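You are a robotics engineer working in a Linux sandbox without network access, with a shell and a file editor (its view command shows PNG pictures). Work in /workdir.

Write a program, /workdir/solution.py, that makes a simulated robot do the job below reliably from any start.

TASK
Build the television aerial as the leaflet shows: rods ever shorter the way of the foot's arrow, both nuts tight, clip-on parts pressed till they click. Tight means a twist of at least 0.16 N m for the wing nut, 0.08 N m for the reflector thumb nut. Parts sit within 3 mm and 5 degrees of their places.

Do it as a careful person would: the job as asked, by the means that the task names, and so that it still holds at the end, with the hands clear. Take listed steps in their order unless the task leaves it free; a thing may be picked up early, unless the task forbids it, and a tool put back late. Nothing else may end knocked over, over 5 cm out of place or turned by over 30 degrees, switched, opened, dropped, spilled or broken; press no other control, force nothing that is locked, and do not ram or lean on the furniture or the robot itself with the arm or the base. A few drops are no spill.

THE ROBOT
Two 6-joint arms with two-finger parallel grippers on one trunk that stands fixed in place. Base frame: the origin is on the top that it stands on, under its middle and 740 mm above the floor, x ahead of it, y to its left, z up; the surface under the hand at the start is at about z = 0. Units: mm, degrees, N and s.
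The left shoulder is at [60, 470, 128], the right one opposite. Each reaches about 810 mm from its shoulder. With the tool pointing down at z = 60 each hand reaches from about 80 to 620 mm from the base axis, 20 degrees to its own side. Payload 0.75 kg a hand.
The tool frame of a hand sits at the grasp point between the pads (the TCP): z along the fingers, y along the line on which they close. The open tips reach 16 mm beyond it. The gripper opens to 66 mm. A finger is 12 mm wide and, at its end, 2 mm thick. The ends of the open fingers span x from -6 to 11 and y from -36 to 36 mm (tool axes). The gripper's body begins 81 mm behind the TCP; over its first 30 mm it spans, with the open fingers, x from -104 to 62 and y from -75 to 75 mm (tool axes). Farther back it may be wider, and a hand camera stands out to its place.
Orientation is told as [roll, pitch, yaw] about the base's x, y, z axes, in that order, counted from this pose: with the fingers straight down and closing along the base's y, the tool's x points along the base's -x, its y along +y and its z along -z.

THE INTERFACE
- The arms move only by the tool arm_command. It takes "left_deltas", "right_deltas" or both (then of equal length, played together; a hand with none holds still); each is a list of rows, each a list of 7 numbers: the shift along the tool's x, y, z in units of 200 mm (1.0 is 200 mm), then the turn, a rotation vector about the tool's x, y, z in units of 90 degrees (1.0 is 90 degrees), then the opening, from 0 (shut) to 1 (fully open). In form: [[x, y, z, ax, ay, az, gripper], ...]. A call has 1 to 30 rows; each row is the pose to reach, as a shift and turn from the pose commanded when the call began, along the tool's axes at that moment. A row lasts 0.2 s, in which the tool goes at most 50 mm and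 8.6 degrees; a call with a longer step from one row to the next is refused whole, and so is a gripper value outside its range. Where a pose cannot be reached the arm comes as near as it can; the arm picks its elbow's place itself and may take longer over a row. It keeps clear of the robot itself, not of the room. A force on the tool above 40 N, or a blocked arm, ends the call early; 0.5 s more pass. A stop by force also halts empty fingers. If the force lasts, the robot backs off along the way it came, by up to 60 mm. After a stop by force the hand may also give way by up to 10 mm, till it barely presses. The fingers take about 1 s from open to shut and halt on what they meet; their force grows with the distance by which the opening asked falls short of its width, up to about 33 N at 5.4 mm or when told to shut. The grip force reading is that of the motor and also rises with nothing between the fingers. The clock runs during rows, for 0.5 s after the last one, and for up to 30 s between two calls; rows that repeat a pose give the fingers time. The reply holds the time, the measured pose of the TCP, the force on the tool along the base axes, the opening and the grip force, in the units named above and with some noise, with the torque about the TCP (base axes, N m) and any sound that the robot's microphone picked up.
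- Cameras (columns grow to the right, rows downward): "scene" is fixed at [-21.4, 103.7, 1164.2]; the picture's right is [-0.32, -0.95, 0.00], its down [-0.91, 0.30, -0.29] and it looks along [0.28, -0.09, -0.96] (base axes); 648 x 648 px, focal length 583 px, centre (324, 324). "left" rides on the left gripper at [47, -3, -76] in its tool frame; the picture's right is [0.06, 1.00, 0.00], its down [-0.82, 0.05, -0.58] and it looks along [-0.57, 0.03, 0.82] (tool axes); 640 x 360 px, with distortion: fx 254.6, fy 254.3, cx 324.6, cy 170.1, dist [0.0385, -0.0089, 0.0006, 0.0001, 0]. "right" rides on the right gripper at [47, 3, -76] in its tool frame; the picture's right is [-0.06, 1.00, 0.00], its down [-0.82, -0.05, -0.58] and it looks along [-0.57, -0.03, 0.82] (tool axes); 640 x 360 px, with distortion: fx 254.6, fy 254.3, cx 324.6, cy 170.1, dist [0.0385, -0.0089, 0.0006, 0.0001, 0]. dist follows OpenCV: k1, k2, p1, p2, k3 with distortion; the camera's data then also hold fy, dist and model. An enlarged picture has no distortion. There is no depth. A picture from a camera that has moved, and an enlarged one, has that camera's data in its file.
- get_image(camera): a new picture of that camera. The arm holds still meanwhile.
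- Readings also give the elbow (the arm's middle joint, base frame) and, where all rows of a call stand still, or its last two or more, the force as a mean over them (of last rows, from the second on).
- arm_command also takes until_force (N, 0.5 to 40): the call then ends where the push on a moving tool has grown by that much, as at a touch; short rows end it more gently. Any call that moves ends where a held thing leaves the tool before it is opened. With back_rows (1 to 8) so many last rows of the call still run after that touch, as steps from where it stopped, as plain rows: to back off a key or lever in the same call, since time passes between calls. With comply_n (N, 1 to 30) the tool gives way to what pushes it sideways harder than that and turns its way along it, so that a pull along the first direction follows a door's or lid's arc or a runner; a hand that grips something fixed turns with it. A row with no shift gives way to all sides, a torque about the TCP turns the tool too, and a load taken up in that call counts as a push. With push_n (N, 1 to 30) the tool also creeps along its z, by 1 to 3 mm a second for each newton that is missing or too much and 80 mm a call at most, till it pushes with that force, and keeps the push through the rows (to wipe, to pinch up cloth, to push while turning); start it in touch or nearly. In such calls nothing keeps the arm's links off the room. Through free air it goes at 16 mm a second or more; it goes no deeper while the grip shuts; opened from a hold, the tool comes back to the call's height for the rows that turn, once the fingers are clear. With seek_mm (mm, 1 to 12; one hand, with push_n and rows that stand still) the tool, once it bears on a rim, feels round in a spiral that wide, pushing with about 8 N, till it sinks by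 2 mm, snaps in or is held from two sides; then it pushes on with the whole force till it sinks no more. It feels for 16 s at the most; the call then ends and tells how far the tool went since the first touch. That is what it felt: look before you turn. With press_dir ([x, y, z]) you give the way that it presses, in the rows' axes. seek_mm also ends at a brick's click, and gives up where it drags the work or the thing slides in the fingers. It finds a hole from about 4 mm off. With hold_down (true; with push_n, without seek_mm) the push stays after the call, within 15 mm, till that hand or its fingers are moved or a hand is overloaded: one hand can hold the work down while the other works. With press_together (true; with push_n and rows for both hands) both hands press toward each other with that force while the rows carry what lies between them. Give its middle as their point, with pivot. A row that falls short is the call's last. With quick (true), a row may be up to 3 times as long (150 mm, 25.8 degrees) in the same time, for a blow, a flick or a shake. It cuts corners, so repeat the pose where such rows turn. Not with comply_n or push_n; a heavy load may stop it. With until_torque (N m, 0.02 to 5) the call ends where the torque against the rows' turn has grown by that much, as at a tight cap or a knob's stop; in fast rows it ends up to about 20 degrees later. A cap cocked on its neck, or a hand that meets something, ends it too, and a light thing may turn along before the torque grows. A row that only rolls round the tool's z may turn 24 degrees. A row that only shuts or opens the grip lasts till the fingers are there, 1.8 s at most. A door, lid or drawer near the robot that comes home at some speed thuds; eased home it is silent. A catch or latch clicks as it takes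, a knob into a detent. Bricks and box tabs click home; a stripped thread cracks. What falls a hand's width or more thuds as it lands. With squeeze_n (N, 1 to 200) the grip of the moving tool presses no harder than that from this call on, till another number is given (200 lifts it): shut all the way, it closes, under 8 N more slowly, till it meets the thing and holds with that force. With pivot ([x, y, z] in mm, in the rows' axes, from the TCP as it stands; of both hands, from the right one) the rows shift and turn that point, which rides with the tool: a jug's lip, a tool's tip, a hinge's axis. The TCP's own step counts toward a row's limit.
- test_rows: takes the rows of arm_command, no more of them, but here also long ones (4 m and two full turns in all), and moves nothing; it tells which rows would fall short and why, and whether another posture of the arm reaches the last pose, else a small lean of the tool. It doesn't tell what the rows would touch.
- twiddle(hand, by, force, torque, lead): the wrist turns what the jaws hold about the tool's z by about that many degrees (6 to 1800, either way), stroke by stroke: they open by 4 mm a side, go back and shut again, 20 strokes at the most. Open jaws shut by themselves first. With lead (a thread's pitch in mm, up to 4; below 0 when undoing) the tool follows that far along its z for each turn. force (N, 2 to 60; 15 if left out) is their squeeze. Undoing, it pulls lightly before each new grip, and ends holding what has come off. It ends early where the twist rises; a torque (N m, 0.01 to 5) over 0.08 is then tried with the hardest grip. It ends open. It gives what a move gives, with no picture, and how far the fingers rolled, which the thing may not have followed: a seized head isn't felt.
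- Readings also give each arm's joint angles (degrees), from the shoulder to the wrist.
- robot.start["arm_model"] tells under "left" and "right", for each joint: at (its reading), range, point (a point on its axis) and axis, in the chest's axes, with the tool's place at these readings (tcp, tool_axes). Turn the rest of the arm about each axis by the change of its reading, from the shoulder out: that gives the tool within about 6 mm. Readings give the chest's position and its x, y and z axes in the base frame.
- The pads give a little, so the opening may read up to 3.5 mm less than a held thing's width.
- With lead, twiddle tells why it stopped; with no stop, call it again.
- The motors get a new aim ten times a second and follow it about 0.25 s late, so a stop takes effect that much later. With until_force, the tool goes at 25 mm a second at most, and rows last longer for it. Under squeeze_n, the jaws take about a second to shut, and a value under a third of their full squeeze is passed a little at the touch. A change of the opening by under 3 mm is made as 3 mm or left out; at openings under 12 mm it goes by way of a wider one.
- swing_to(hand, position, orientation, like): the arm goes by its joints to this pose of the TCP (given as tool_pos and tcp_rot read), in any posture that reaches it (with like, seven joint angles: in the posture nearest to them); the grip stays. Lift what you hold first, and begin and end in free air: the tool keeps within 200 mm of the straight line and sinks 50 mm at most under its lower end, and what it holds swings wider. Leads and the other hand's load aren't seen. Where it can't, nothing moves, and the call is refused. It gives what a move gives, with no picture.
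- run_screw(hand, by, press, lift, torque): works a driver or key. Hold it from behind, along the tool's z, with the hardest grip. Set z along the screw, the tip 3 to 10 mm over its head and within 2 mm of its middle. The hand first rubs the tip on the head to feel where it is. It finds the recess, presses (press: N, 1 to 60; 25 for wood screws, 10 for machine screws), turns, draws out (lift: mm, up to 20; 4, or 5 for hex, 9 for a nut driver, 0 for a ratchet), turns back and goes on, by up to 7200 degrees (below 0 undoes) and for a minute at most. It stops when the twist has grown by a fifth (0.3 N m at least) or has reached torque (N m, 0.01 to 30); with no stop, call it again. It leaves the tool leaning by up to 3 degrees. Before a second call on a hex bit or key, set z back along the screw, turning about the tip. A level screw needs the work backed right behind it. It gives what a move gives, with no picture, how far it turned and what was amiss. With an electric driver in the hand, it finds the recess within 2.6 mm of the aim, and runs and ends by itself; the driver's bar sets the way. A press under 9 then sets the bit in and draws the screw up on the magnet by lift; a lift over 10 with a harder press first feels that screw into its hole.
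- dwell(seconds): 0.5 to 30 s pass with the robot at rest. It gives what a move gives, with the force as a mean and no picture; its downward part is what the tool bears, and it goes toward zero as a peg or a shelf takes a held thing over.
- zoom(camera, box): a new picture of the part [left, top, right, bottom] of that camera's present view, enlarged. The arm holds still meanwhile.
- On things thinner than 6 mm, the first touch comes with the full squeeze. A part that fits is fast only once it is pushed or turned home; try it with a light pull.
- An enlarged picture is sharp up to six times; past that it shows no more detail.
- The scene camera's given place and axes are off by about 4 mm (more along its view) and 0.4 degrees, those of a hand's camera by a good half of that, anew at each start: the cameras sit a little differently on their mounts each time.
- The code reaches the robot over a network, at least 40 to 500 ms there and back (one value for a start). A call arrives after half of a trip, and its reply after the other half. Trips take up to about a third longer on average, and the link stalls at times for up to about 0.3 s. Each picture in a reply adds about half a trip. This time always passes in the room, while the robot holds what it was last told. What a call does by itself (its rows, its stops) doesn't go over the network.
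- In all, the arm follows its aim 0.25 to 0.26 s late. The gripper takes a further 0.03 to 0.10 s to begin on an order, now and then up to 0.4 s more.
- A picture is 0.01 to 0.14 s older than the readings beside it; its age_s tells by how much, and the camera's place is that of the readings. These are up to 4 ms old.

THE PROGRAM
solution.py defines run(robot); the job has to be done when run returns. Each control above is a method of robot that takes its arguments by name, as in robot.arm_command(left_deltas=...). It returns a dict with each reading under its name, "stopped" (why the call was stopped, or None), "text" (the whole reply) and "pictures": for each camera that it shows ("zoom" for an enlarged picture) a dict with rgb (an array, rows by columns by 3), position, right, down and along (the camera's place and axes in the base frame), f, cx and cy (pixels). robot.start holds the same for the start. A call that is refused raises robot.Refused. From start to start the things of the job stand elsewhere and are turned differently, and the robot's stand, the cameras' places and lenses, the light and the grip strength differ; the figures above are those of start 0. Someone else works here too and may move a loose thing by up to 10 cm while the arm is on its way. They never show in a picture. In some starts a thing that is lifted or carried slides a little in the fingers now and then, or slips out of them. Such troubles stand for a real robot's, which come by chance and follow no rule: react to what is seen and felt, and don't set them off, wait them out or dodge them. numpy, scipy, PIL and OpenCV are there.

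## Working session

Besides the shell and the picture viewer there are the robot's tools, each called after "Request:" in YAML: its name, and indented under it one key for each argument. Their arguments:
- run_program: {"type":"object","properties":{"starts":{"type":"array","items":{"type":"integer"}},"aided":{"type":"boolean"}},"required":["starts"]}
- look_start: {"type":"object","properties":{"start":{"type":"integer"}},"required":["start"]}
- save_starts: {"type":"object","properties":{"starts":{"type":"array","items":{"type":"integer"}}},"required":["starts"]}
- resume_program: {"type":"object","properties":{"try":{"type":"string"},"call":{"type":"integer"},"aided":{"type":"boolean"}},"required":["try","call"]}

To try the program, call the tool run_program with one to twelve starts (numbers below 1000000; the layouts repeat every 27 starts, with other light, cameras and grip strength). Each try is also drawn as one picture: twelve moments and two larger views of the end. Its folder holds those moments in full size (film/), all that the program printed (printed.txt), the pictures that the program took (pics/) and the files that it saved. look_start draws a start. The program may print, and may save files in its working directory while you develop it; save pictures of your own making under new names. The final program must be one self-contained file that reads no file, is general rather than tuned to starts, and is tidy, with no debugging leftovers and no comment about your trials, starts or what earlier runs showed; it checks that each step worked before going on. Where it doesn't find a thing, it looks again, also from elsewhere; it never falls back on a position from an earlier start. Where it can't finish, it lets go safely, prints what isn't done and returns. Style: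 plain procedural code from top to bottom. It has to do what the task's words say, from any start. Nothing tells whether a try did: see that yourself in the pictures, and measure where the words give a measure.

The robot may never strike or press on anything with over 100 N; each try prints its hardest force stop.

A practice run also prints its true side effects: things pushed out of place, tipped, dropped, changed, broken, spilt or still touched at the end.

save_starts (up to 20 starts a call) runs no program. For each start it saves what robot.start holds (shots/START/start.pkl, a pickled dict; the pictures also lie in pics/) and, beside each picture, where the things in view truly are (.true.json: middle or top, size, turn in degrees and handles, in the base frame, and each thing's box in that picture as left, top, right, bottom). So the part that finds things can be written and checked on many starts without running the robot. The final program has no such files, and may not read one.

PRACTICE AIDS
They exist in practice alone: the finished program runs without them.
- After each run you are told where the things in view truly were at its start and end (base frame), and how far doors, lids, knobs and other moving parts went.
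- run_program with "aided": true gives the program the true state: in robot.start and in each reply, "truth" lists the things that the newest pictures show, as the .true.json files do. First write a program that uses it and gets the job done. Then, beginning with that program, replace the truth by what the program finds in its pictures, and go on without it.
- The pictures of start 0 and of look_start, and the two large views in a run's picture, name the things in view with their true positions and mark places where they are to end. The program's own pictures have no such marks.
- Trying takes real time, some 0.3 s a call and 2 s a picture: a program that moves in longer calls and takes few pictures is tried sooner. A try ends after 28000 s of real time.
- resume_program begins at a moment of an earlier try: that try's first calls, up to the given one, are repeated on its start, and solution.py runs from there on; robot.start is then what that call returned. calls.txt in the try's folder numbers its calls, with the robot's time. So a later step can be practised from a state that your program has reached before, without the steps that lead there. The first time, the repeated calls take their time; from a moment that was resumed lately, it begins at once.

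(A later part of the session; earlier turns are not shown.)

```bash
cd /workdir; ls; wc -l src/*; ls runs | tail -15; df -h . | tail -1
```

```text
cal005.pkl
dims.json
exp
pics
runs
shots
solution.py
src
start0
tools
worlds
   133 src/00_kin.py
    99 src/10_solids.py
   126 src/20_parts.py
   232 src/30_vision.py
   108 src/40_space.py
   343 src/50_arm.py
   108 src/60_look.py
   347 src/70_find.py
   196 src/75_survey.py
   289 src/80_plan.py
   248 src/85_measure.py
   232 src/88_handle.py
   249 src/89_fasten.py
    73 src/90_job.py
  2783 total
053_start47
053_start48
053_start52
054_start21
055_start21
056_start102
056_start74
056_start75
056_start76
056_start77
056_start78
056_start79
056_start80
057_start301
057_start302
/dev/vda        252G   23G   60G  28% /
```

```bash
cd /workdir; cat src/50_arm.py src/40_space.py
```

```text
# ---------------------------------------------------------------- moving the arms
# Poses are true ones in the room; joint angles are as the motors read them.

RIG = {"heard": ""}
FULL_WIDTH = 66.0
PAD = np.array([3.0, 0.0, 16.0])   # the middle of the fingers' ends, in the tool's frame
REST = np.array([-8.0, -42.0, 122.0, 0.0, 95.0, 0.0])
STIFFNESS = np.array([43.0, 265.0, 227.0, 10.0, 37.0, 10.4])  # N m per radian
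MODEL_SPREAD = np.array([3.0] * 6 + [0.5] * 3 + [12, 12, 2, 0.2, 0.2, 0.4] + [2, 2, 2, 0.3, 0.3, 0.3])


class Trouble(Exception):
    """A step has not worked."""


def small_pose(six):
    return pose(six[:3], cv2.Rodrigues(np.radians(six[3:]))[0])


def joint_errors(model, q):
    """What the joints truly stand at beyond their readings: a fixed part, and a droop under the arm's weight."""
    upper, fore = np.sin(np.radians(q[..., 1] + 11)), np.sin(np.radians(q[..., 1] + q[..., 2]))
    tool, none = np.sin(np.radians(q[..., 1] + q[..., 2] + q[..., 4])), np.zeros_like(upper)
    droop = [none, model[6] * (0.6 * upper + 0.4 * fore), model[7] * fore, none, model[8] * tool, none]
    return model[:6] + np.stack(droop, -1)


def modelled_pose(hand, q, model):
    return small_pose(model[9:15]) @ links(hand, q + joint_errors(model, q))[-1] @ small_pose(model[15:])


def pose_for(hand, q):
    return ARM[hand]["trim"] @ modelled_pose(hand, q, ARM[hand]["model"])


def joints_for(hand, T):
    model = ARM[hand]["model"]
    q = posture(hand, inv(ARM[hand]["trim"] @ small_pose(model[9:15])) @ T @ inv(small_pose(model[15:])))
    return q - joint_errors(model, q - joint_errors(model, q))


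def update_pose(hand):
    arm = ARM[hand]
    arm["T"] = pose_for(hand, arm["q"])
    if arm["held"]:
        WORLD[arm["held"]]["T"] = arm["T"] @ arm["grip"]


def forget_trim(hand):
    """Drops the correction that the camera has given to the hand's pose: it holds only near where it was measured."""
    ARM[hand]["trim"] = np.eye(4)
    update_pose(hand)


def take_readings(reply):
    RIG["heard"] += str(reply.get("heard", ""))
    for hand, arm in ARM.items():
        arm["q"] = posture(hand, tool_pose(reply[hand + "_tool_pos"], reply[hand + "_tcp_rot"]))
        arm["width"] = reply[hand + "_grip_width"]
        arm["force"] = np.array(reply.get(hand + "_mean force", reply[hand + "_wrist_force"]))
        arm["torque"] = np.array(reply[hand + "_ft_torque"])
        update_pose(hand)
    return reply


def connect(robot):
    RIG["robot"] = robot
    for arm in ARM.values():
        arm.update(model=np.zeros(len(MODEL_SPREAD)),   # the errors of its joints, its stand and its tool
                   samples=[],                          # the measured camera poses that the model is fitted to
                   trim=np.eye(4),                      # what the camera has last added to the modelled pose
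                   bias=np.zeros(6),                    # how far the joints come to rest beyond their command
                   held=None, hold=None,                # the part in the fingers, and the way it was to be held
                   among=None,                          # the fingers' opening while they are down among things
                   opening=FULL_WIDTH)
    take_readings(robot.start)
    for hand, arm in ARM.items():
        lose_command(hand)
        arm["mount"] = inv(arm["T"]) @ camera_pose(robot.start["pictures"][hand])
    RIG["arms at start"] = arm_bodies("left") + arm_bodies("right") + fixtures()


def command_for(hand, q, way=0):
    """The command at which the joints come to rest at q, after turning this way (-1, 0 or 1 each) against friction."""
    reach = np.sin(np.radians(q[1] + 11))
    sag = np.array([0, 0.58 + 0.9 * reach, 0.37, 0, 0.05, 0])
    sticking = np.array([0.17, 0.46 + 0.58 * reach, 0.37, 0.16, 0.16, 0.17])
    return q - sag - ARM[hand]["bias"] + sticking * way


def lose_command(hand):
    """After a stop or a feeling move, the arm's command is only known to be near where the arm stands."""
    arm = ARM[hand]
    arm.update(goal=arm["q"], sent=command_for(hand, arm["q"]), known=False)


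def row_for(start, T, opening):
    step = inv(start) @ T
    return [*(step[:3, 3] / 200), *(rotvec(step) / (np.pi / 2)), opening / FULL_WIDTH]


def play(hand, commands, **options):
    """Sends joint commands as rows of tool poses, with rows in between where a step is too long."""
    arm = ARM[hand]
    while len(commands):
        start, rows = links(hand, arm["sent"])[-1], []
        q, T = arm["sent"], start
        while len(commands) and len(rows) < 30 and gap(start, T)[1] < 150:
            mm, degrees = gap(T, links(hand, commands[0])[-1])
            only_roll = np.allclose(q[:5], commands[0][:5])
            parts = int(max(mm / 40, degrees / (22 if only_roll or options.get("quick") else 7.5))) + 1
            q = q + (commands[0] - q) / parts
            commands = commands[1:] if parts == 1 else commands
            T = links(hand, q)[-1]
            rows.append(row_for(start, T, arm["opening"]))
        reply = take_readings(RIG["robot"].arm_command(**{hand + "_deltas": rows}, **options))
        arm["sent"] = q
        if reply["stopped"]:
            lose_command(hand)
            raise Trouble(f"the {hand} arm was stopped: {reply['stopped']}")


def leading(hand, postures):
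    """Commands that take the joints through the postures, each a little ahead by what friction holds back."""
    turned, way, commands = ARM[hand]["q"], np.zeros(6), []
    for q in postures:
        moved = np.abs(q - turned) > (0.06, 0.15, 0.15, 0.1, 0.12, 0.1)
        way, turned = np.where(moved, np.sign(q - turned), way), np.where(moved, q, turned)
        commands.append(command_for(hand, q, way))
    return commands


def follow(hand, postures, free=True):
    """Goes through the postures and eases off at the end, so that the joints do not creep on."""
    arm, commands = ARM[hand], leading(hand, postures)
    arm["goal"] = postures[-1]
    play(hand, commands + commands[-1:] * 2 + [command_for(hand, postures[-1])])
    miss = arm["q"] - postures[-1]
    if free and arm["known"]:
        arm["bias"] = arm["bias"] + 0.1 * np.clip(miss, -0.4, 0.4)
    elif free:
        arm["sent"] = arm["sent"] + 0.6 * np.clip(miss, -1.5, 1.5)


def line_postures(hand, start, end, pace):
    mm, degrees = gap(start, end)
    count = int(max(mm, 4 * degrees) / pace) + 1
    return list(joints_for(hand, np.array([between(start, end, (i + 1) / count) for i in range(count)])))


def move(hand, T, pace=8.0, free=True):
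    """Goes to T in a straight line, at pace mm a row; free tells that nothing is touched there."""
    postures = line_postures(hand, pose_for(hand, ARM[hand]["goal"]), T, pace)
    if joint_room(np.array(postures)).min() < -4:
        raise Trouble(f"the {hand} arm does not reach that far")
    follow(hand, postures, free)


def settle(hand, T, within, free=True):
    """Goes to T, and again while the fingertips miss it by more than so many mm along the tool's axes."""
    for tries in range(6):
        miss = apply(inv(T) @ ARM[hand]["T"], PAD) - PAD
        if tries == 5 or np.all(np.abs(miss) < within) and gap(T, ARM[hand]["T"])[1] < 2.5:
            return miss
        if tries == 2:
            regain_command(hand)
        move(hand, T, 3.0, free)


def set_fingers(hand, width, **options):
    arm, width = ARM[hand], float(np.clip(width, 0, FULL_WIDTH))
    if width != arm["opening"] or width > arm["width"] + 5:
        arm["opening"] = width
        play(hand, [arm["sent"]] * 2, **options)


def regain_command(hand):
    """Tells the arm anew which pose to hold, since commands that build on each other drift."""
    arm = ARM[hand]
    q = command_for(hand, arm["q"])
    T = links(hand, q)[-1]
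    try:
        reply = take_readings(RIG["robot"].swing_to(hand=hand, position=T[:3, 3].tolist(), like=np.insert(q, 2, 0).tolist(),
                                                    orientation=tool_angles(T).tolist()))
    except RIG["robot"].Refused:
        return
    arm.update(goal=arm["q"], sent=q, known=not reply["stopped"])


def guard_allows(hand, T, back):
    """Near the robot's own body, asks whether the arm would go to T, coming along its fingers from so far back."""
    if clearance(finger_bodies(T, 30) + [body_at(T, PALM)], robot_stands(), 90) >= 90:
        return True
    ends = [command_for(hand, joints_for(hand, T @ pose(-mm * EZ))) for mm in (back, -8)]
    postures = np.vstack([np.linspace(ARM[hand]["sent"], raised(hand, ends[0], 110, -50), 11), ends])
    poses = links(hand, postures)[-1]
    rows = np.array([row_for(poses[0], T, 30) for T in poses[1:]])
    for before, row in zip(rows, rows[1:]):
        row[3:6] = min(row[3:6], row[3:6] - 4 * unit(row[3:6]), key=lambda turn: np.linalg.norm(turn - before[3:6]))
    try:
        short = RIG["robot"].test_rows(**{hand + "_deltas": rows.tolist()}).get(hand + " hand would fall short", "")
    except RIG["robot"].Refused:
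        return False
    return "other arm" in short or not any(row in short.split("(")[0] for row in ("11", "12"))


def joint_line(hand, a, b, spacing):
    """Postures from a to b, so close that no part of the hand or its load goes further than spacing."""
    arm = ARM[hand]
    lever = max(110, WORLD[arm["held"]]["shape"]["radius"]) if arm["held"] else 110
    poses = links(hand, np.linspace(a, b, 5))[-1]
    length = sum(mm + lever * np.radians(degrees) for mm, degrees in map(gap, poses, poses[1:]))
    return np.linspace(a, b, int(length / spacing) + 2)[1:]


def arm_at(hand, q):
    """The fingers, the palm and the two links of the arm in this posture, and then what it holds."""
    arm, T = ARM[hand], pose_for(hand, q)
    load = [body_at(T @ arm["grip"], SHAPES[arm["held"]])] if arm["held"] else []
    return finger_bodies(T, arm["width"]) + [body_at(T, PALM)] + link_bodies(hand, q) + load


def others_arm(hand):
    return arm_at(OTHER[hand], ARM[OTHER[hand]]["q"])


def posture_is_free(hand, q, room):
    """Whether the arm and its load keep so far from all things, and twice as far from the other arm."""
    obstacles, mine = standing() + fixtures(), arm_at(hand, q)
    load = mine[5:]
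    return (keeps_clear(hand, q, mine[2]["T"], ARM[hand]["width"], obstacles, room, room)
            and clearance(mine, others_arm(hand), 2 * room) >= 2 * room
            and (not load or lowest(load[0]) >= room and clearance(load, obstacles + mine[3:5], room) >= room))


def route_is_free(hand, route, ends, margin):
    """Whether the arm keeps the margin all the way; near the ends (poses of the tool) less will do."""
    qs = np.vstack([joint_line(hand, a, b, 14) for a, b in zip(route, route[1:])])
    poses = pose_for(hand, qs)
    for i in np.argsort(np.arange(1, len(qs) + 1) * 0.618 % 1):
        from_end = min(mm + 2 * degrees for mm, degrees in (gap(poses[i], end) for end in ends))
        if from_end > 3 and not posture_is_free(hand, qs[i], min(margin, 0.5 + 0.2 * from_end)):
            return False
    return True


def raised(hand, q, rise, inward):
    """The posture with the wrist higher and nearer to the shoulder, and the tool as level as it was."""
    T = links(hand, q)[-1]
    toward = unit((SHOULDER[hand] - T[:3, 3]) * [1, 1, 0])
    return np.clip(posture(hand, shifted(T, rise * EZ + inward * toward)), JOINT_RANGE[:, 0] + 1, JOINT_RANGE[:, 1] - 1)


def explored_route(hand, start, end, tries):
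    """Grows a tree of free moves from either end, till the two can be joined."""
    trees, ends, dice = ([[start]], [[end]]), pose_for(hand, np.array([start, end])), np.random.default_rng(0)
    weights = np.array([1, 1, 1, 0.5, 0.5, 0.35])
    for _ in range(tries):
        aim = start + dice.random(6) * (end - start) + dice.normal(size=6) * 22 / weights
        aim, ways = np.clip(aim, JOINT_RANGE[:, 0] + 1, JOINT_RANGE[:, 1] - 1), []
        for tree in trees:
            way = min(tree, key=lambda way: np.linalg.norm((aim - way[-1]) * weights))
            step = aim - way[-1]
            q = way[-1] + step * min(1, dice.uniform(5, 35) / np.linalg.norm(step * weights))
            if route_is_free(hand, [way[-1], q], ends, 8):
                tree.append(way + [q])
            ways.append(tree[-1] if tree[-1][-1] is q else way)
        if route_is_free(hand, [ways[0][-1], ways[1][-1]], ends, 8):
            return ways[0] + ways[1][::-1]
    return None


def find_route(hand, start, end, apart, tries):
    """Postures that lead from start to end: by the shortest of some plain detours, or else by exploring."""
    if (joint_room(end) <= 0 or clearance(arm_at(hand, end), others_arm(hand), apart) < apart
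            or not posture_is_free(hand, end, 0.5)):
        return None
    detours = [(0, 0), (50, 0), (100, 30), (160, 70), (60, 100), (220, 140), (140, 200), (120, -70)]
    ups, downs = ([[raised(hand, q, *detour)] if any(detour) else [] for detour in detours] for q in (start, end))
    routes = [[start] + a + b + [end] for a, b in itertools.product(ups, downs)]
    routes += [[start] + a + [np.r_[a[0][:5], end[5]]] + b + [end] for a, b in zip(ups[1:], downs[1:])]
    routes += [[start] + a + [np.r_[b[0][:5], start[5]]] + b + [end] for a, b in zip(ups[1:], downs[1:])]
    routes.sort(key=lambda route: np.abs(np.diff(route, axis=0))[:, :3].sum())
    ends = pose_for(hand, np.array([start, end]))
    free = (route for margin in (22, 10) for route in routes if route_is_free(hand, route, ends, margin))
    return next(free, None) or explored_route(hand, start, end, tries)


def try_travel(hand, T, tries=0, ask_for_way=True):
    """Takes the hand through free air to T; the other arm makes way if it has to. Tells whether there is a way."""
    arm, other = ARM[hand], OTHER[hand]
    end = joints_for(hand, T)
    if arm["known"] and np.abs(end - arm["goal"]).max() < 0.5:
        return True
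    if np.linalg.norm(T[:3, 3] - arm["T"][:3, 3]) > 100:
        forget_trim(hand)
        end = joints_for(hand, T)
    may_ask = ask_for_way and not ARM[other]["held"] and not ARM[other]["among"] and not resting(other)
    route = may_ask and find_route(hand, arm["goal"], end, 50, 0)
    if not route and may_ask:
        try_travel(other, rest_pose(other), tries, False)
    route = route or find_route(hand, arm["goal"], end, 18, tries)
    if not route:
        return False
    regain_command(hand)
    postures = []
    for a, b in zip(route, route[1:]):
        shares = np.linspace(0, 1, len(joint_line(hand, a, b, 24 if arm["held"] else 32)) + 3)[1:]
        postures += [a + (b - a) * (0.5 - 0.5 * np.cos(np.pi * t)) for t in shares]
    follow(hand, postures)
    if np.abs(arm["q"] - end).max() > 4:
        lose_command(hand)
        raise Trouble(f"the {hand} arm has not arrived")
    return True


def travel(hand, T):
    if not try_travel(hand, T, 400):
        raise Trouble(f"the {hand} arm has no free way")


def travel_to_any(hand, poses):
    """Takes the hand to the first of the poses to which there is a way, and opens it there. Tells whether there is one."""
    first, again = itertools.tee(itertools.islice((T for T in poses if guard_allows(hand, T, 0)), 6))
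    arrived = any(try_travel(hand, T) for T in first) or any(try_travel(hand, T, 150) for T in itertools.islice(again, 2))
    if arrived:
        set_fingers(hand, FULL_WIDTH)
    return arrived


def rest_pose(hand):
    return modelled_pose(hand, REST, ARM[hand]["model"])


def resting(hand):
    return np.abs(ARM[hand]["goal"] - REST).max() < 3


def rest(hand):
    if not resting(hand):
        travel(hand, rest_pose(hand))


# ---------------------------------------------------------------- the room, and what would touch what

WORLD = {}                             # name -> body, for all that stands on the bench
ARM = {hand: {} for hand in HANDS}     # what is known of each arm


def finger_pieces(s, sections):
    """One finger, with y = 0 at its pad, from its cross-sections (z, x from, x to, y from, y to)."""
    rings = [[(x0, s * y0, z), (x1, s * y0, z), (x1, s * y1, z), (x0, s * y1, z)] for z, x0, x1, y0, y1 in sections]
    return [loft(a, b, "black") for a, b in zip(rings, rings[1:])]


FINGER_AS_SEEN = [(16, -1.4, 8.7, -0.4, 0.2), (-30, -14.9, 18.2, 2.7, 19.7), (-50, -29, 30, 5.5, 26), (-81, -25, 25, 7, 27)]
FINGER_HULL = [(16.3, -2, 9.3, -0.2, 1.2), (-50, -29.5, 30.5, 3, 27), (-81, -27, 27, 4, 28)]
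FINGERS = {s: make_shape(finger_pieces(s, FINGER_HULL)) for s in (1, -1)}
FINGERS_SEEN = {s: make_shape(finger_pieces(s, FINGER_AS_SEEN)) for s in (1, -1)}
FINGERTIPS = {s: make_shape(finger_pieces(s, FINGER_AS_SEEN[:2])) for s in (1, -1)}
PALM = make_shape([block(46, 152, (-108, -70), "black"), block((20, 57), 26, (-88, -66), "black"),
                   block((-105, -20), 54, (-132, -90), "black"), post(0, -235, -105, 76, "black", sides=8)], 5.0)
TURNING_PALM = make_shape([post(0, -135, -66, 215, "black", sides=12), post(0, -235, -135, 76, "black", sides=8)], 8.0)
UPPER_LINK = make_shape([tube((0, 0, 60), (0, 0, 300), 84, "black", sides=8),
                         tube((-20, 0, 300), (100, 0, 300), 100, "black", sides=8)], 15.0)
LOWER_LINK = make_shape([tube((0, 0, 0), (0, 0, 215), 70, "black", sides=8)], 10.0)
ARM_BASE = make_shape([post(0, 0, 14, 220, "black", sides=8), post(0, 14, 80, 144, "black", sides=8),
                       post(0, 80, 165, 130, "black", sides=8), block((-195, -60), 105, (0, 78), "black")], 5.0)
TRUNK = make_shape([post(0, 0, 55, 115, "black", sides=8), tube((0, 0, 30), (-150, 0, 760), 70, "black", sides=8)], 10.0)
WALLS = make_shape([block((-900, -835), (-700, 500), (0, 900), "white"), block(1800, (440, 500), (0, 900), "white")], 100.0)


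def body_at(T, shape, **more):
    return {"T": T, "shape": shape, **more}


def robot_stands():
    stands = {hand: small_pose(ARM[hand]["model"][9:15]) for hand in HANDS}
    bases = [body_at(T @ pose(SHOULDER[hand] * [1, 1, 0]), ARM_BASE) for hand, T in stands.items()]
    return [body_at(stands["left"], TRUNK)] + bases


def fixtures():
    """What stands in the way besides the things on the bench."""
    return robot_stands() + ([body_at(WORLD["board"]["T"], WALLS)] if "board" in WORLD else [])


def finger_bodies(T, width, shapes=FINGERS):
    return [body_at(T @ pose(EY * s * width / 2), shape) for s, shape in shapes.items()]


def link_bodies(hand, q):
    model = ARM[hand]["model"]
    stand, frames = small_pose(model[9:15]), links(hand, q + joint_errors(model, q))
    return [body_at(stand @ frames[1], UPPER_LINK), body_at(stand @ frames[2], LOWER_LINK)]


def arm_bodies(hand):
    """The arm as it stands now, without what it holds."""
    arm = ARM[hand]
    return finger_bodies(arm["T"], arm["width"]) + [body_at(arm["T"], PALM)] + link_bodies(hand, arm["q"])


def standing(*but):
    """The things on the bench that no hand holds, but for the named ones."""
    held = [arm["held"] for arm in ARM.values()]
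    return [body for name, body in WORLD.items() if name not in but and name not in held]


def middle(body):
    return apply(body["T"], body["shape"]["centre"])


def lowest(body):
    return (body["shape"]["corners"] @ body["T"][2, :3]).min() + body["T"][2, 3]


def clearance(movers, obstacles, enough):
    """The least gap between the two lists of bodies (below zero: overlap), told up to enough."""
    least = enough
    if not obstacles:
        return least
    centres = np.array([middle(b) for b in obstacles])
    radii = np.array([b["shape"]["radius"] for b in obstacles])
    for mover in movers:
        apart = np.linalg.norm(centres - middle(mover), axis=1) - radii - mover["shape"]["radius"]
        for i in np.flatnonzero(apart < enough):
            for a, b in ((mover, obstacles[i]), (obstacles[i], mover)):
                shape, reach = b["shape"], max(least, 0)
                points = apply(inv(b["T"]) @ a["T"], a["shape"]["probes"])
                points = points[np.all((points > shape["low"] - reach) & (points < shape["high"] + reach), 1)]
                if len(points):
                    least = min(least, depth_outside(shape, points).min())
    return least


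def keeps_clear(hand, q, T, width, obstacles, margin, bulk):
    """Whether the fingers at T keep the margin from all things, and the rest of the arm in the posture q the bulk's."""
    fingers, palm, (upper, lower) = finger_bodies(T, width), body_at(T, PALM), link_bodies(hand, q)
    return (min(map(lowest, fingers)) > min(margin, 0.8) and lowest(palm) > bulk
            and clearance(fingers, obstacles, margin) >= margin and clearance([palm], obstacles, bulk) >= bulk
            and clearance([upper, lower], [b for b in obstacles if b["shape"] is not ARM_BASE], bulk) >= bulk
            and (q[4] < 60 or clearance([palm], [lower], 5) >= 5) and (q[2] < 130 or clearance([palm], [upper], 5) >= 5))


def hand_fits(hand, T, width, obstacles, margin, bulk=None):
    """Whether the hand reaches T and keeps clear there."""
    q = joints_for(hand, T)
    return joint_room(q) > 0 and keeps_clear(hand, q, T, width, obstacles, margin, margin + 6 if bulk is None else bulk)
```

```bash
cd /workdir; cat src/80_plan.py
```

```text
# ---------------------------------------------------------------- planning how a part is taken, turned and brought

FITTED = ["foot"]   # what has been built so far; each of its parts knows its "seat" on the one under it
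LEANS = np.arange(0, 360, 10)
ALL_ROUND = [rot(EZ, angle) @ EX for angle in range(0, 180, 30)]
# A pinch: the point between the pads, the way they close, the width there, how far the tips reach past the point,
# and the most that the hand may lean when the part is fitted in this hold.
PINCHES = {"mast": [((0, 0, 60), EX, 20, 6, 60), ((0, 0, 45), EX, 20, 6, 60), ((0, 0, 60), EY, 20, 6, -1),
                    ((0, 0, 97), EY, 22, 4, 30)] + [((x, 0, 97), EZ, 10, 4, -1) for x in (-24, 24)]
           + [((0, 0, z), axis, 20, bite, -1) for axis in (EX, EY) for z, bite in ((25, 6), (78, 6), (35, -1), (55, -1), (75, -1))],
           "boom": [((0, 0, -4.5), EY, 15, 3.5, 30)] + [((x, 0, -7.5), EZ, 15, 4, 95) for x in (-75, 64)],
           "clamp": [((0, 0, -2), EY, 22, 3.5, 30), ((0, 0, -1), EX, 30, 3, -1)]
           + [((0, y, z), EX, 30, 2, -1) for y in (-9, 9) for z in (-4.5, 0)] + [((x, 0, -1), EY, 22, 2, -1) for x in (-9, 9)],
           "wing nut": [((0, 0, 5.5), EY, 13.8, 3.5, 0), ((0, 0, 7), EY, 13.8, 1.5, -1)]
           + [((0, 0, 12.5), rot(EZ, roll) @ EX, 35.5, bite, -1) for roll in (-16, -8, 0, 8, 16) for bite in (3.3, 4.4, 5.5)]
           + [((0, 0, z), EX, 35.5, 1.5, -1) for z in (9, 12.5)] + [((0, 0, 7), EZ, 14, bite, -1) for bite in (3.3, 1, -1.5)]
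           + [((0, 0, 3), rot(EZ, yaw) @ EY, 13.8, 2, -1) for yaw in (-40, -20, 20, 40)],
           "reflector": [((-34, 0, 78), EX, 12, 8, 20), ((-34, 0, 63), EY, 14.6, 4, 60), ((-10, 0, -3), EY, 22, 4, 40)],
           "thumb nut": [((0, 0, z), axis, 16.1, bite, most) for axis in ALL_ROUND
                         for z, bite, most in ((9.5, 3, 30), (7.5, 1.5, -1))]
           + [((0, 0, 7), EZ, 14, bite, -1) for bite in (3, -2)],
           "dipole": [((0, 0, 17), EX, 38, 6, 30), ((0, 0, 19.5), EY, 44, 3, -1), ((0, 0, -6), EY, 21.9, 3, -1)],
           "balun": [((0, 0, z), axis, 9.4, bite, most) for axis in ALL_ROUND for z, bite, most in ((22, 4, 30), (18, 2.5, -1))]
           + [((0, 0, 0.9), EX, 31.2, 4, -1), ((0, 0, 0.9), EY, 37.1, 4, -1)],
           "lid": [((0, 0, z), axis, width, bite, most) for axis, width in ((EX, 43.1), (EY, 49.1))
                   for z, bite, most in ((-1, 3, 30), (0.5, 2, -1), (-4.5, 2, -1))],
           "cap": [((0, 0, z), axis, 16, bite, most) for axis in ALL_ROUND for z, bite, most in ((9.5, 4, 30), (7, 2.5, -1))]
           + [((0, 0, 8.5), EZ, 17, bite, -1) for bite in (4, -2)],
           **{colour: [((0, 0, 8), EX, 14, 4, 20)] + [((x, 0, z), EY, 21.9, 2.5, -1) for x in (-5, 5) for z in (-5.5, -4.2, -2.5)]
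              for colour in RODS}}
# The ways in which a part may be put down, and by how many degrees it may be off them when it is let go.
RESTS = {"mast": ([ON_SIDE, ON_SIDE.T], 0), "boom": ([UPRIGHT], 0), "clamp": ([UPRIGHT, ON_SIDE, ON_SIDE.T], 10),
         "wing nut": ([UPRIGHT] + [ON_SIDE @ rot(EZ, roll) for roll in (-12, 12)], 20),
         "reflector": ([UPRIGHT], 0), "thumb nut": ([UPRIGHT, ON_SIDE], 10), "dipole": ([UPRIGHT, ON_END, ON_END.T], 0),
         "balun": ([UPRIGHT], 40), "lid": ([UPRIGHT, ON_SIDE, ON_END], 0), "cap": ([UPRIGHT, ON_SIDE], 20),
         **{colour: ([UPRIGHT, ON_END, ON_END.T], 10) for colour in RODS}}
HOLDS = {}                                # name -> all the ways to hold that part
SHUNNED = {name: [] for name in STEPS}    # name -> the holds that have been tried on it without getting it anywhere


def place_of(name, turn=0):
    parent, place = STEPS[name][:2]
    return (WORLD[parent]["T"] if parent in FITTED else place_of(parent)) @ pose(place, rot(EZ, turn))


def places_of(name):
    return [place_of(name, turn) for turn in range(0, 360, STEPS[name][2])]


def planned(name):
    return body_at(place_of(name), SHAPES[name])


def stand_off(tool):
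    """How far back along its fingers a hand begins and ends a grasp: less up on the aerial, where the arms are stretched."""
    return np.where(tool[..., 2, 3] > 120, 22.0, 45.0)


def drawn_back(tool, share=1.0):
    out = tool.copy()
    out[..., :3, 3] -= share * stand_off(tool)[..., None] * tool[..., :3, 2]
    return out


def holds_of(name):
    """Every pinch at every lean and either way round, for each hand; "T" is the tool's pose in the part's frame."""
    if name not in HOLDS:
        part, holds = [body_at(np.eye(4), SHAPES[name])], []
        for (point, axis, width, bite, most), sign, lean in itertools.product(PINCHES[name], (1, -1), LEANS):
            along = rot(axis, lean) @ (EY if axis[2] else -EZ)
            T = frame(point, sign * axis, along) @ pose(bite * EZ - PAD)
            clear = all(clearance(finger_bodies(T @ pose(-back * EZ), width + 5), part, 1) >= 1 for back in (0, 8, 20))
            tips = np.array([T @ (x, s * (width / 2 + 3), PAD[2] + 0.3, 1) for x in (-2, 9.3) for s in (1, -1)])
            holds.append({"T": T, "tips": tips, "width": width,
                          "clear": clear and clearance([body_at(T, PALM)], part, 4) >= 4,
                          "fits": -along[2] >= np.cos(np.radians(max(most, 0) + 1)) and most >= 0})
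        HOLDS[name] = [dict(hold, hand=hand) for hand in HANDS for hold in holds]
    return HOLDS[name]


def reach_costs(name, poses, rise=20):
    """For each pose of the part and each hold, how awkward that is; infinite out of reach or too near the bench."""
    if len(poses) > 24:
        return np.vstack([reach_costs(name, poses[i:i + 24], rise) for i in range(0, len(poses), 24)])
    holds = holds_of(name)
    costs = np.full((len(poses), len(holds)), np.inf)
    for hand in HANDS:
        index = np.array([i for i, hold in enumerate(holds) if hold["clear"] and hold["hand"] == hand])
        tools = poses[:, None] @ np.array([holds[i]["T"] for i in index])
        rows, columns = np.nonzero(tools[..., 2, 2] < 0.1)
        tools = tools[rows, columns]
        room = joint_room(joints_for(hand, np.array([tools, drawn_back(tools), shifted(tools, rise * EZ)]))).min(0)
        palm = (tools[:, 2, :3] @ PALM["corners"].T).min(1) + tools[:, 2, 3]
        tips = (np.array([holds[i]["tips"] for i in index])[columns] @ poses[rows, :3].transpose(0, 2, 1)).reshape(-1, 3)
        tip = (tips[:, 2] - support_height(tips)).reshape(len(rows), -1).min(1) if len(rows) else 0
        cost = (1.2 * np.arccos(np.minimum(-tools[:, 2, 2], 1)) + 0.15 * np.maximum(12 - room, 0)
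                + 0.1 * np.maximum(25 - palm, 0) + 1.5 * np.abs(tools[:, 2, 1]))
        good = (room > 0.5) & (palm > 9) & (tip > 0.6)
        costs[rows[good], index[columns[good]]] = cost[good]
    return costs


def finger_room(name, T, hold, obstacles):
    """How far each finger can stand off the part at T while the hand comes and goes, and what that costs; None if it cannot."""
    hand, tool, part = hold["hand"], T @ hold["T"], [body_at(T, SHAPES[name])]
    if hand_fits(hand, tool, hold["width"], obstacles, 0.6, 5):
        for room, spare, cost in ((6, 3, 0), (4, 3, 0.3), (3, 1.8, 1), (2.5, 0.6, 1.8)):
            width = hold["width"] + 2 * room
            way_in = (hand_fits(hand, drawn_back(tool, t), width, obstacles, 0.6 + 4 * t, 5) for t in (0, 0.2, 0.4, 0.7, 1))
            if (clearance(finger_bodies(shifted(tool, (spare - 0.6) * EZ), width), obstacles, spare) >= spare
                    and all(way_in) and clearance(finger_bodies(tool, width), part, 1) >= 1):
                return room, cost
    return None


def way_out(name, T, hold, obstacles):
    """The shift that takes the held part from T into free air: straight up, or else up and back along the fingers."""
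    hand, tool, shape = hold["hand"], T @ hold["T"], SHAPES[name]
    under = [WORLD["board"], WORLD["tray"]] + [WORLD[n] for n in FITTED if clearance([body_at(T, shape)], [WORLD[n]], 2) < 2]
    above = [body for body in obstacles if not any(body is other for other in under)]
    for shift, things in ((40 * EZ, above), (22 * EZ - 35 * tool[:3, 2], obstacles), (6 * EZ - 50 * tool[:3, 2], obstacles)):
        end, load = shifted(tool, shift), [body_at(shifted(T, shift), shape)]
        if (all(clearance([body_at(shifted(T, t * shift), shape)], things, 0) > -0.7 for t in np.linspace(0.1, 0.9, 9))
                and clearance(load, obstacles + link_bodies(hand, joints_for(hand, end)), 4) >= 4
                and all(hand_fits(hand, shifted(tool, t * shift), hold["width"], obstacles, 3 * t, 5) for t in (0.3, 0.6, 1))):
            return shift
    return None


def stop_at(name, T, hold, obstacles, fitting=False):
    """How the hand takes or leaves the part at T in this hold, and what that adds to the cost; None if it cannot."""
    room = finger_room(name, T, hold, obstacles)
    out = room and (EZ if fitting else way_out(name, T, hold, obstacles))
    if out is None:
        return None
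    return {"T": T, "hold": hold, "opening": hold["width"] + 2 * room[0], "out": out, "cost": room[1] + 0.5 * (1 - unit(out)[2])}


def allowed(stop):
    """Whether the robot itself lets the hand go to the stop."""
    if "allowed" not in stop:
        tool = stop["T"] @ stop["hold"]["T"]
        stop["allowed"] = guard_allows(stop["hold"]["hand"], tool, stand_off(tool))
    return stop["allowed"]


def awkwardness(name, obstacles):
    """The cost of the easiest way to take the part as it lies; infinite if there is none."""
    T, best = WORLD[name]["T"], np.inf
    costs = reach_costs(name, T[None])[0]
    for i in np.argsort(costs):
        if costs[i] < best - 0.1 and (stop := stop_at(name, T, holds_of(name)[i], obstacles)) and allowed(stop):
            best = min(best, costs[i] + stop["cost"])
    return best


def loose_near(body, reach, *but):
    """The loose parts within reach of the body, the nearest first."""
    gaps = {name: clearance([WORLD[name]], [body], reach) for name in STEPS if name in WORLD and name not in [*FITTED, *but]}
    return sorted((name for name in gaps if gaps[name] < reach), key=gaps.get)


def in_the_way(name, waiting):
    """The loose parts that had better go before this one is taken."""
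    near, now = loose_near(WORLD[name], 70, name, *waiting), awkwardness(name, standing(name) + fixtures())
    enough = max(awkwardness(name, standing(name, *near) + fixtures()) + 1, 2) if near and now > 2 else now
    if now <= enough:
        return []
    for other in near[::-1]:
        fewer = [n for n in near if n != other]
        near = fewer if awkwardness(name, standing(name, *fewer) + fixtures()) <= enough else near
    return sorted(near, key=lambda other: awkwardness(other, standing(other) + fixtures()))


def shut_in_by(name):
    """The later parts that would be hard to get at once this one is fitted."""
    others, lasting = [], standing(*(n for n in STEPS if n not in FITTED)) + fixtures()
    for other in loose_near(planned(name), 170, name):
        then = awkwardness(other, lasting + [planned(name)])
        if then > 1.5 and then > awkwardness(other, lasting) + 0.3:
            others.append(other)
    return others


def free_spots(name, avoided):
    """Spots of the bench with much room round them: some for both hands and some on each side."""
    grid = np.array([(x, y, 0.0) for x in range(110, 481, 15) for y in range(-510, 511, 15)])
    ring = 22 * np.array([rot(EZ, angle) @ EX for angle in range(0, 360, 45)])
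    heights = support_height((grid[:, None] + ring).reshape(-1, 3)).reshape(len(grid), -1)
    grid[:, 2] = heights[:, 0]
    points = np.vstack([apply(b["T"], b["shape"]["probes"]) for b in standing(name) + robot_stands() + avoided])
    points = points[(points[:, 2] > 10) & (points[:, 2] < 250)]
    room = np.minimum(cKDTree(points[:, :2]).query(grid[:, :2])[0], 130) * (np.ptp(heights, axis=1) < 1)
    reach = np.array([np.linalg.norm((grid - SHOULDER[hand])[:, :2], axis=1) for hand in HANDS])
    spots = []
    for worth in (room - np.maximum(reach.max(0) - 490, 0), *(room - 0.4 * np.abs(r - 380) for r in reach)):
        for _ in range(3):
            spots.append(grid[np.argmax(worth)])
            worth[np.linalg.norm(grid - spots[-1], axis=1) < 60] = -np.inf
    return spots


def bench_poses(name, lying, avoided=()):
    """Poses in which the part can be put down on free spots; one way is that in which it has been lying."""
    shape, rests, poses = SHAPES[name], RESTS[name][0], []
    rests = rests + [lying[:3, :3]] * all(rest[2] @ lying[2, :3] < 0.97 for rest in rests)
    for spot, rest, yaw in itertools.product(free_spots(name, list(avoided)), rests, range(0, 360, 30)):
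        R = rot(EZ, yaw) @ rest
        T = pose(spot - R @ (shape["centre"] if name != "reflector" else [-15, 0, 0]), R)
        T[2, 3] += spot[2] - lowest(body_at(T, shape))
        poses.append(T)
    return poses


def lies_free(name, T, obstacles):
    """Whether the part can be put down at T, clear of all else and on one level."""
    points = apply(T, SHAPES[name]["probes"])
    low = points[points[:, 2] < points[:, 2].min() + 12]
    return (np.ptp(support_height(low)) < 1 and clearance([body_at(shifted(T, 2 * EZ), SHAPES[name])], obstacles, 1) >= 1
            and clearance([body_at(shifted(T, 12 * EZ), SHAPES[name])], obstacles, 10) >= 10)


def best_legs(costs, first_goal, slack):
    """The cheapest way from pose 0 to a goal, as legs (from pose, hold, to pose, hold that the hand stands as there)."""
    to_go = np.where(np.arange(len(costs)) >= first_goal, 0.0, np.inf)
    holds, rounds = np.arange(costs.shape[1]), []
    for _ in range(4):
        options = costs + to_go[:, None]
        options[0] = np.inf
        ends, value, stands = options.argmin(0), options.min(0), holds.copy()
        on_bench = options[:first_goal].argmin(0), options[:first_goal].min(0)
        for steps in range(-slack // 10, slack // 10 + 1):
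            other = holds - holds % len(LEANS) + (holds + steps) % len(LEANS)
            better = on_bench[1][other] + 0.25 * steps ** 2 < value
            ends[better], stands[better] = on_bench[0][other][better], other[better]
            value[better] = on_bench[1][other][better] + 0.25 * steps ** 2
        totals = costs[:first_goal] + value
        to_go = np.r_[totals.min(1) + 3, to_go[first_goal:]]
        rounds.append((totals.argmin(1), ends, stands))
    legs, at = [], 0
    while np.isfinite(to_go[0]) and at < first_goal:
        best, ends, stands = rounds.pop()
        legs.append((at, best[at], ends[best[at]], stands[best[at]]))
        at = legs[-1][2]
    return legs


def first_leg(name, goals, fitting):
    """The first leg of the best way to bring the part to one of the goals, by way of the bench if need be; or None."""
    holds, obstacles = holds_of(name), standing(name) + fixtures()
    for direct in (True, False):
        poses = np.array([WORLD[name]["T"], *([] if direct else bench_poses(name, WORLD[name]["T"])), *goals])
        costs, first_goal, stops = reach_costs(name, poses), len(poses) - len(goals), {}
        np.add.at(costs[0], SHUNNED[name], 0.7)
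        if fitting:
            costs[first_goal:] = np.where([hold["fits"] for hold in holds],
                                          2 * reach_costs(name, poses[first_goal:], STEPS[name][3] + 14), np.inf)
        while legs := best_legs(costs, first_goal, RESTS[name][1]):
            visits = [stop for leg in legs for stop in (leg[:2], leg[2:])]
            unchecked = [stop for stop in visits if stop not in stops]
            if not unchecked:
                barred = next((stop for stop in visits if not allowed(stops[stop])), None)
                if barred is None:
                    return {"index": legs[0][1], "from": stops[visits[0]], "to": stops[visits[1]], "last": len(legs) == 1}
                costs[barred] = np.inf
            for at, hold in dict.fromkeys(unchecked):
                at_place = fitting and at >= first_goal
                if at > 0 and not at_place and not lies_free(name, poses[at], obstacles):
                    costs[at] = np.inf
                    break
                stop = stops[at, hold] = stop_at(name, poses[at], holds[hold], obstacles, at_place)
                costs[at, hold] += stop["cost"] if stop else np.inf
    return None


def plan(name, fitting):
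    """The first leg of the way to the part's place, or else to a spot well out of the way; or None."""
    for hand in HANDS:
        forget_trim(hand)
    if not fitting:
        avoided = [WORLD[name], *(planned(n) for n in STEPS if n not in FITTED)]
        return first_leg(name, bench_poses(name, WORLD[name]["T"], avoided), False)
    leg = first_leg(name, places_of(name), True)
    if leg is None and name == "boom" and "seat" not in WORLD[name]:
        # A boom on its side may have to be laid on the mast the wrong way round, to be taken from above there.
        return first_leg(name, [place_of(name, 180)], True)
    return leg
```

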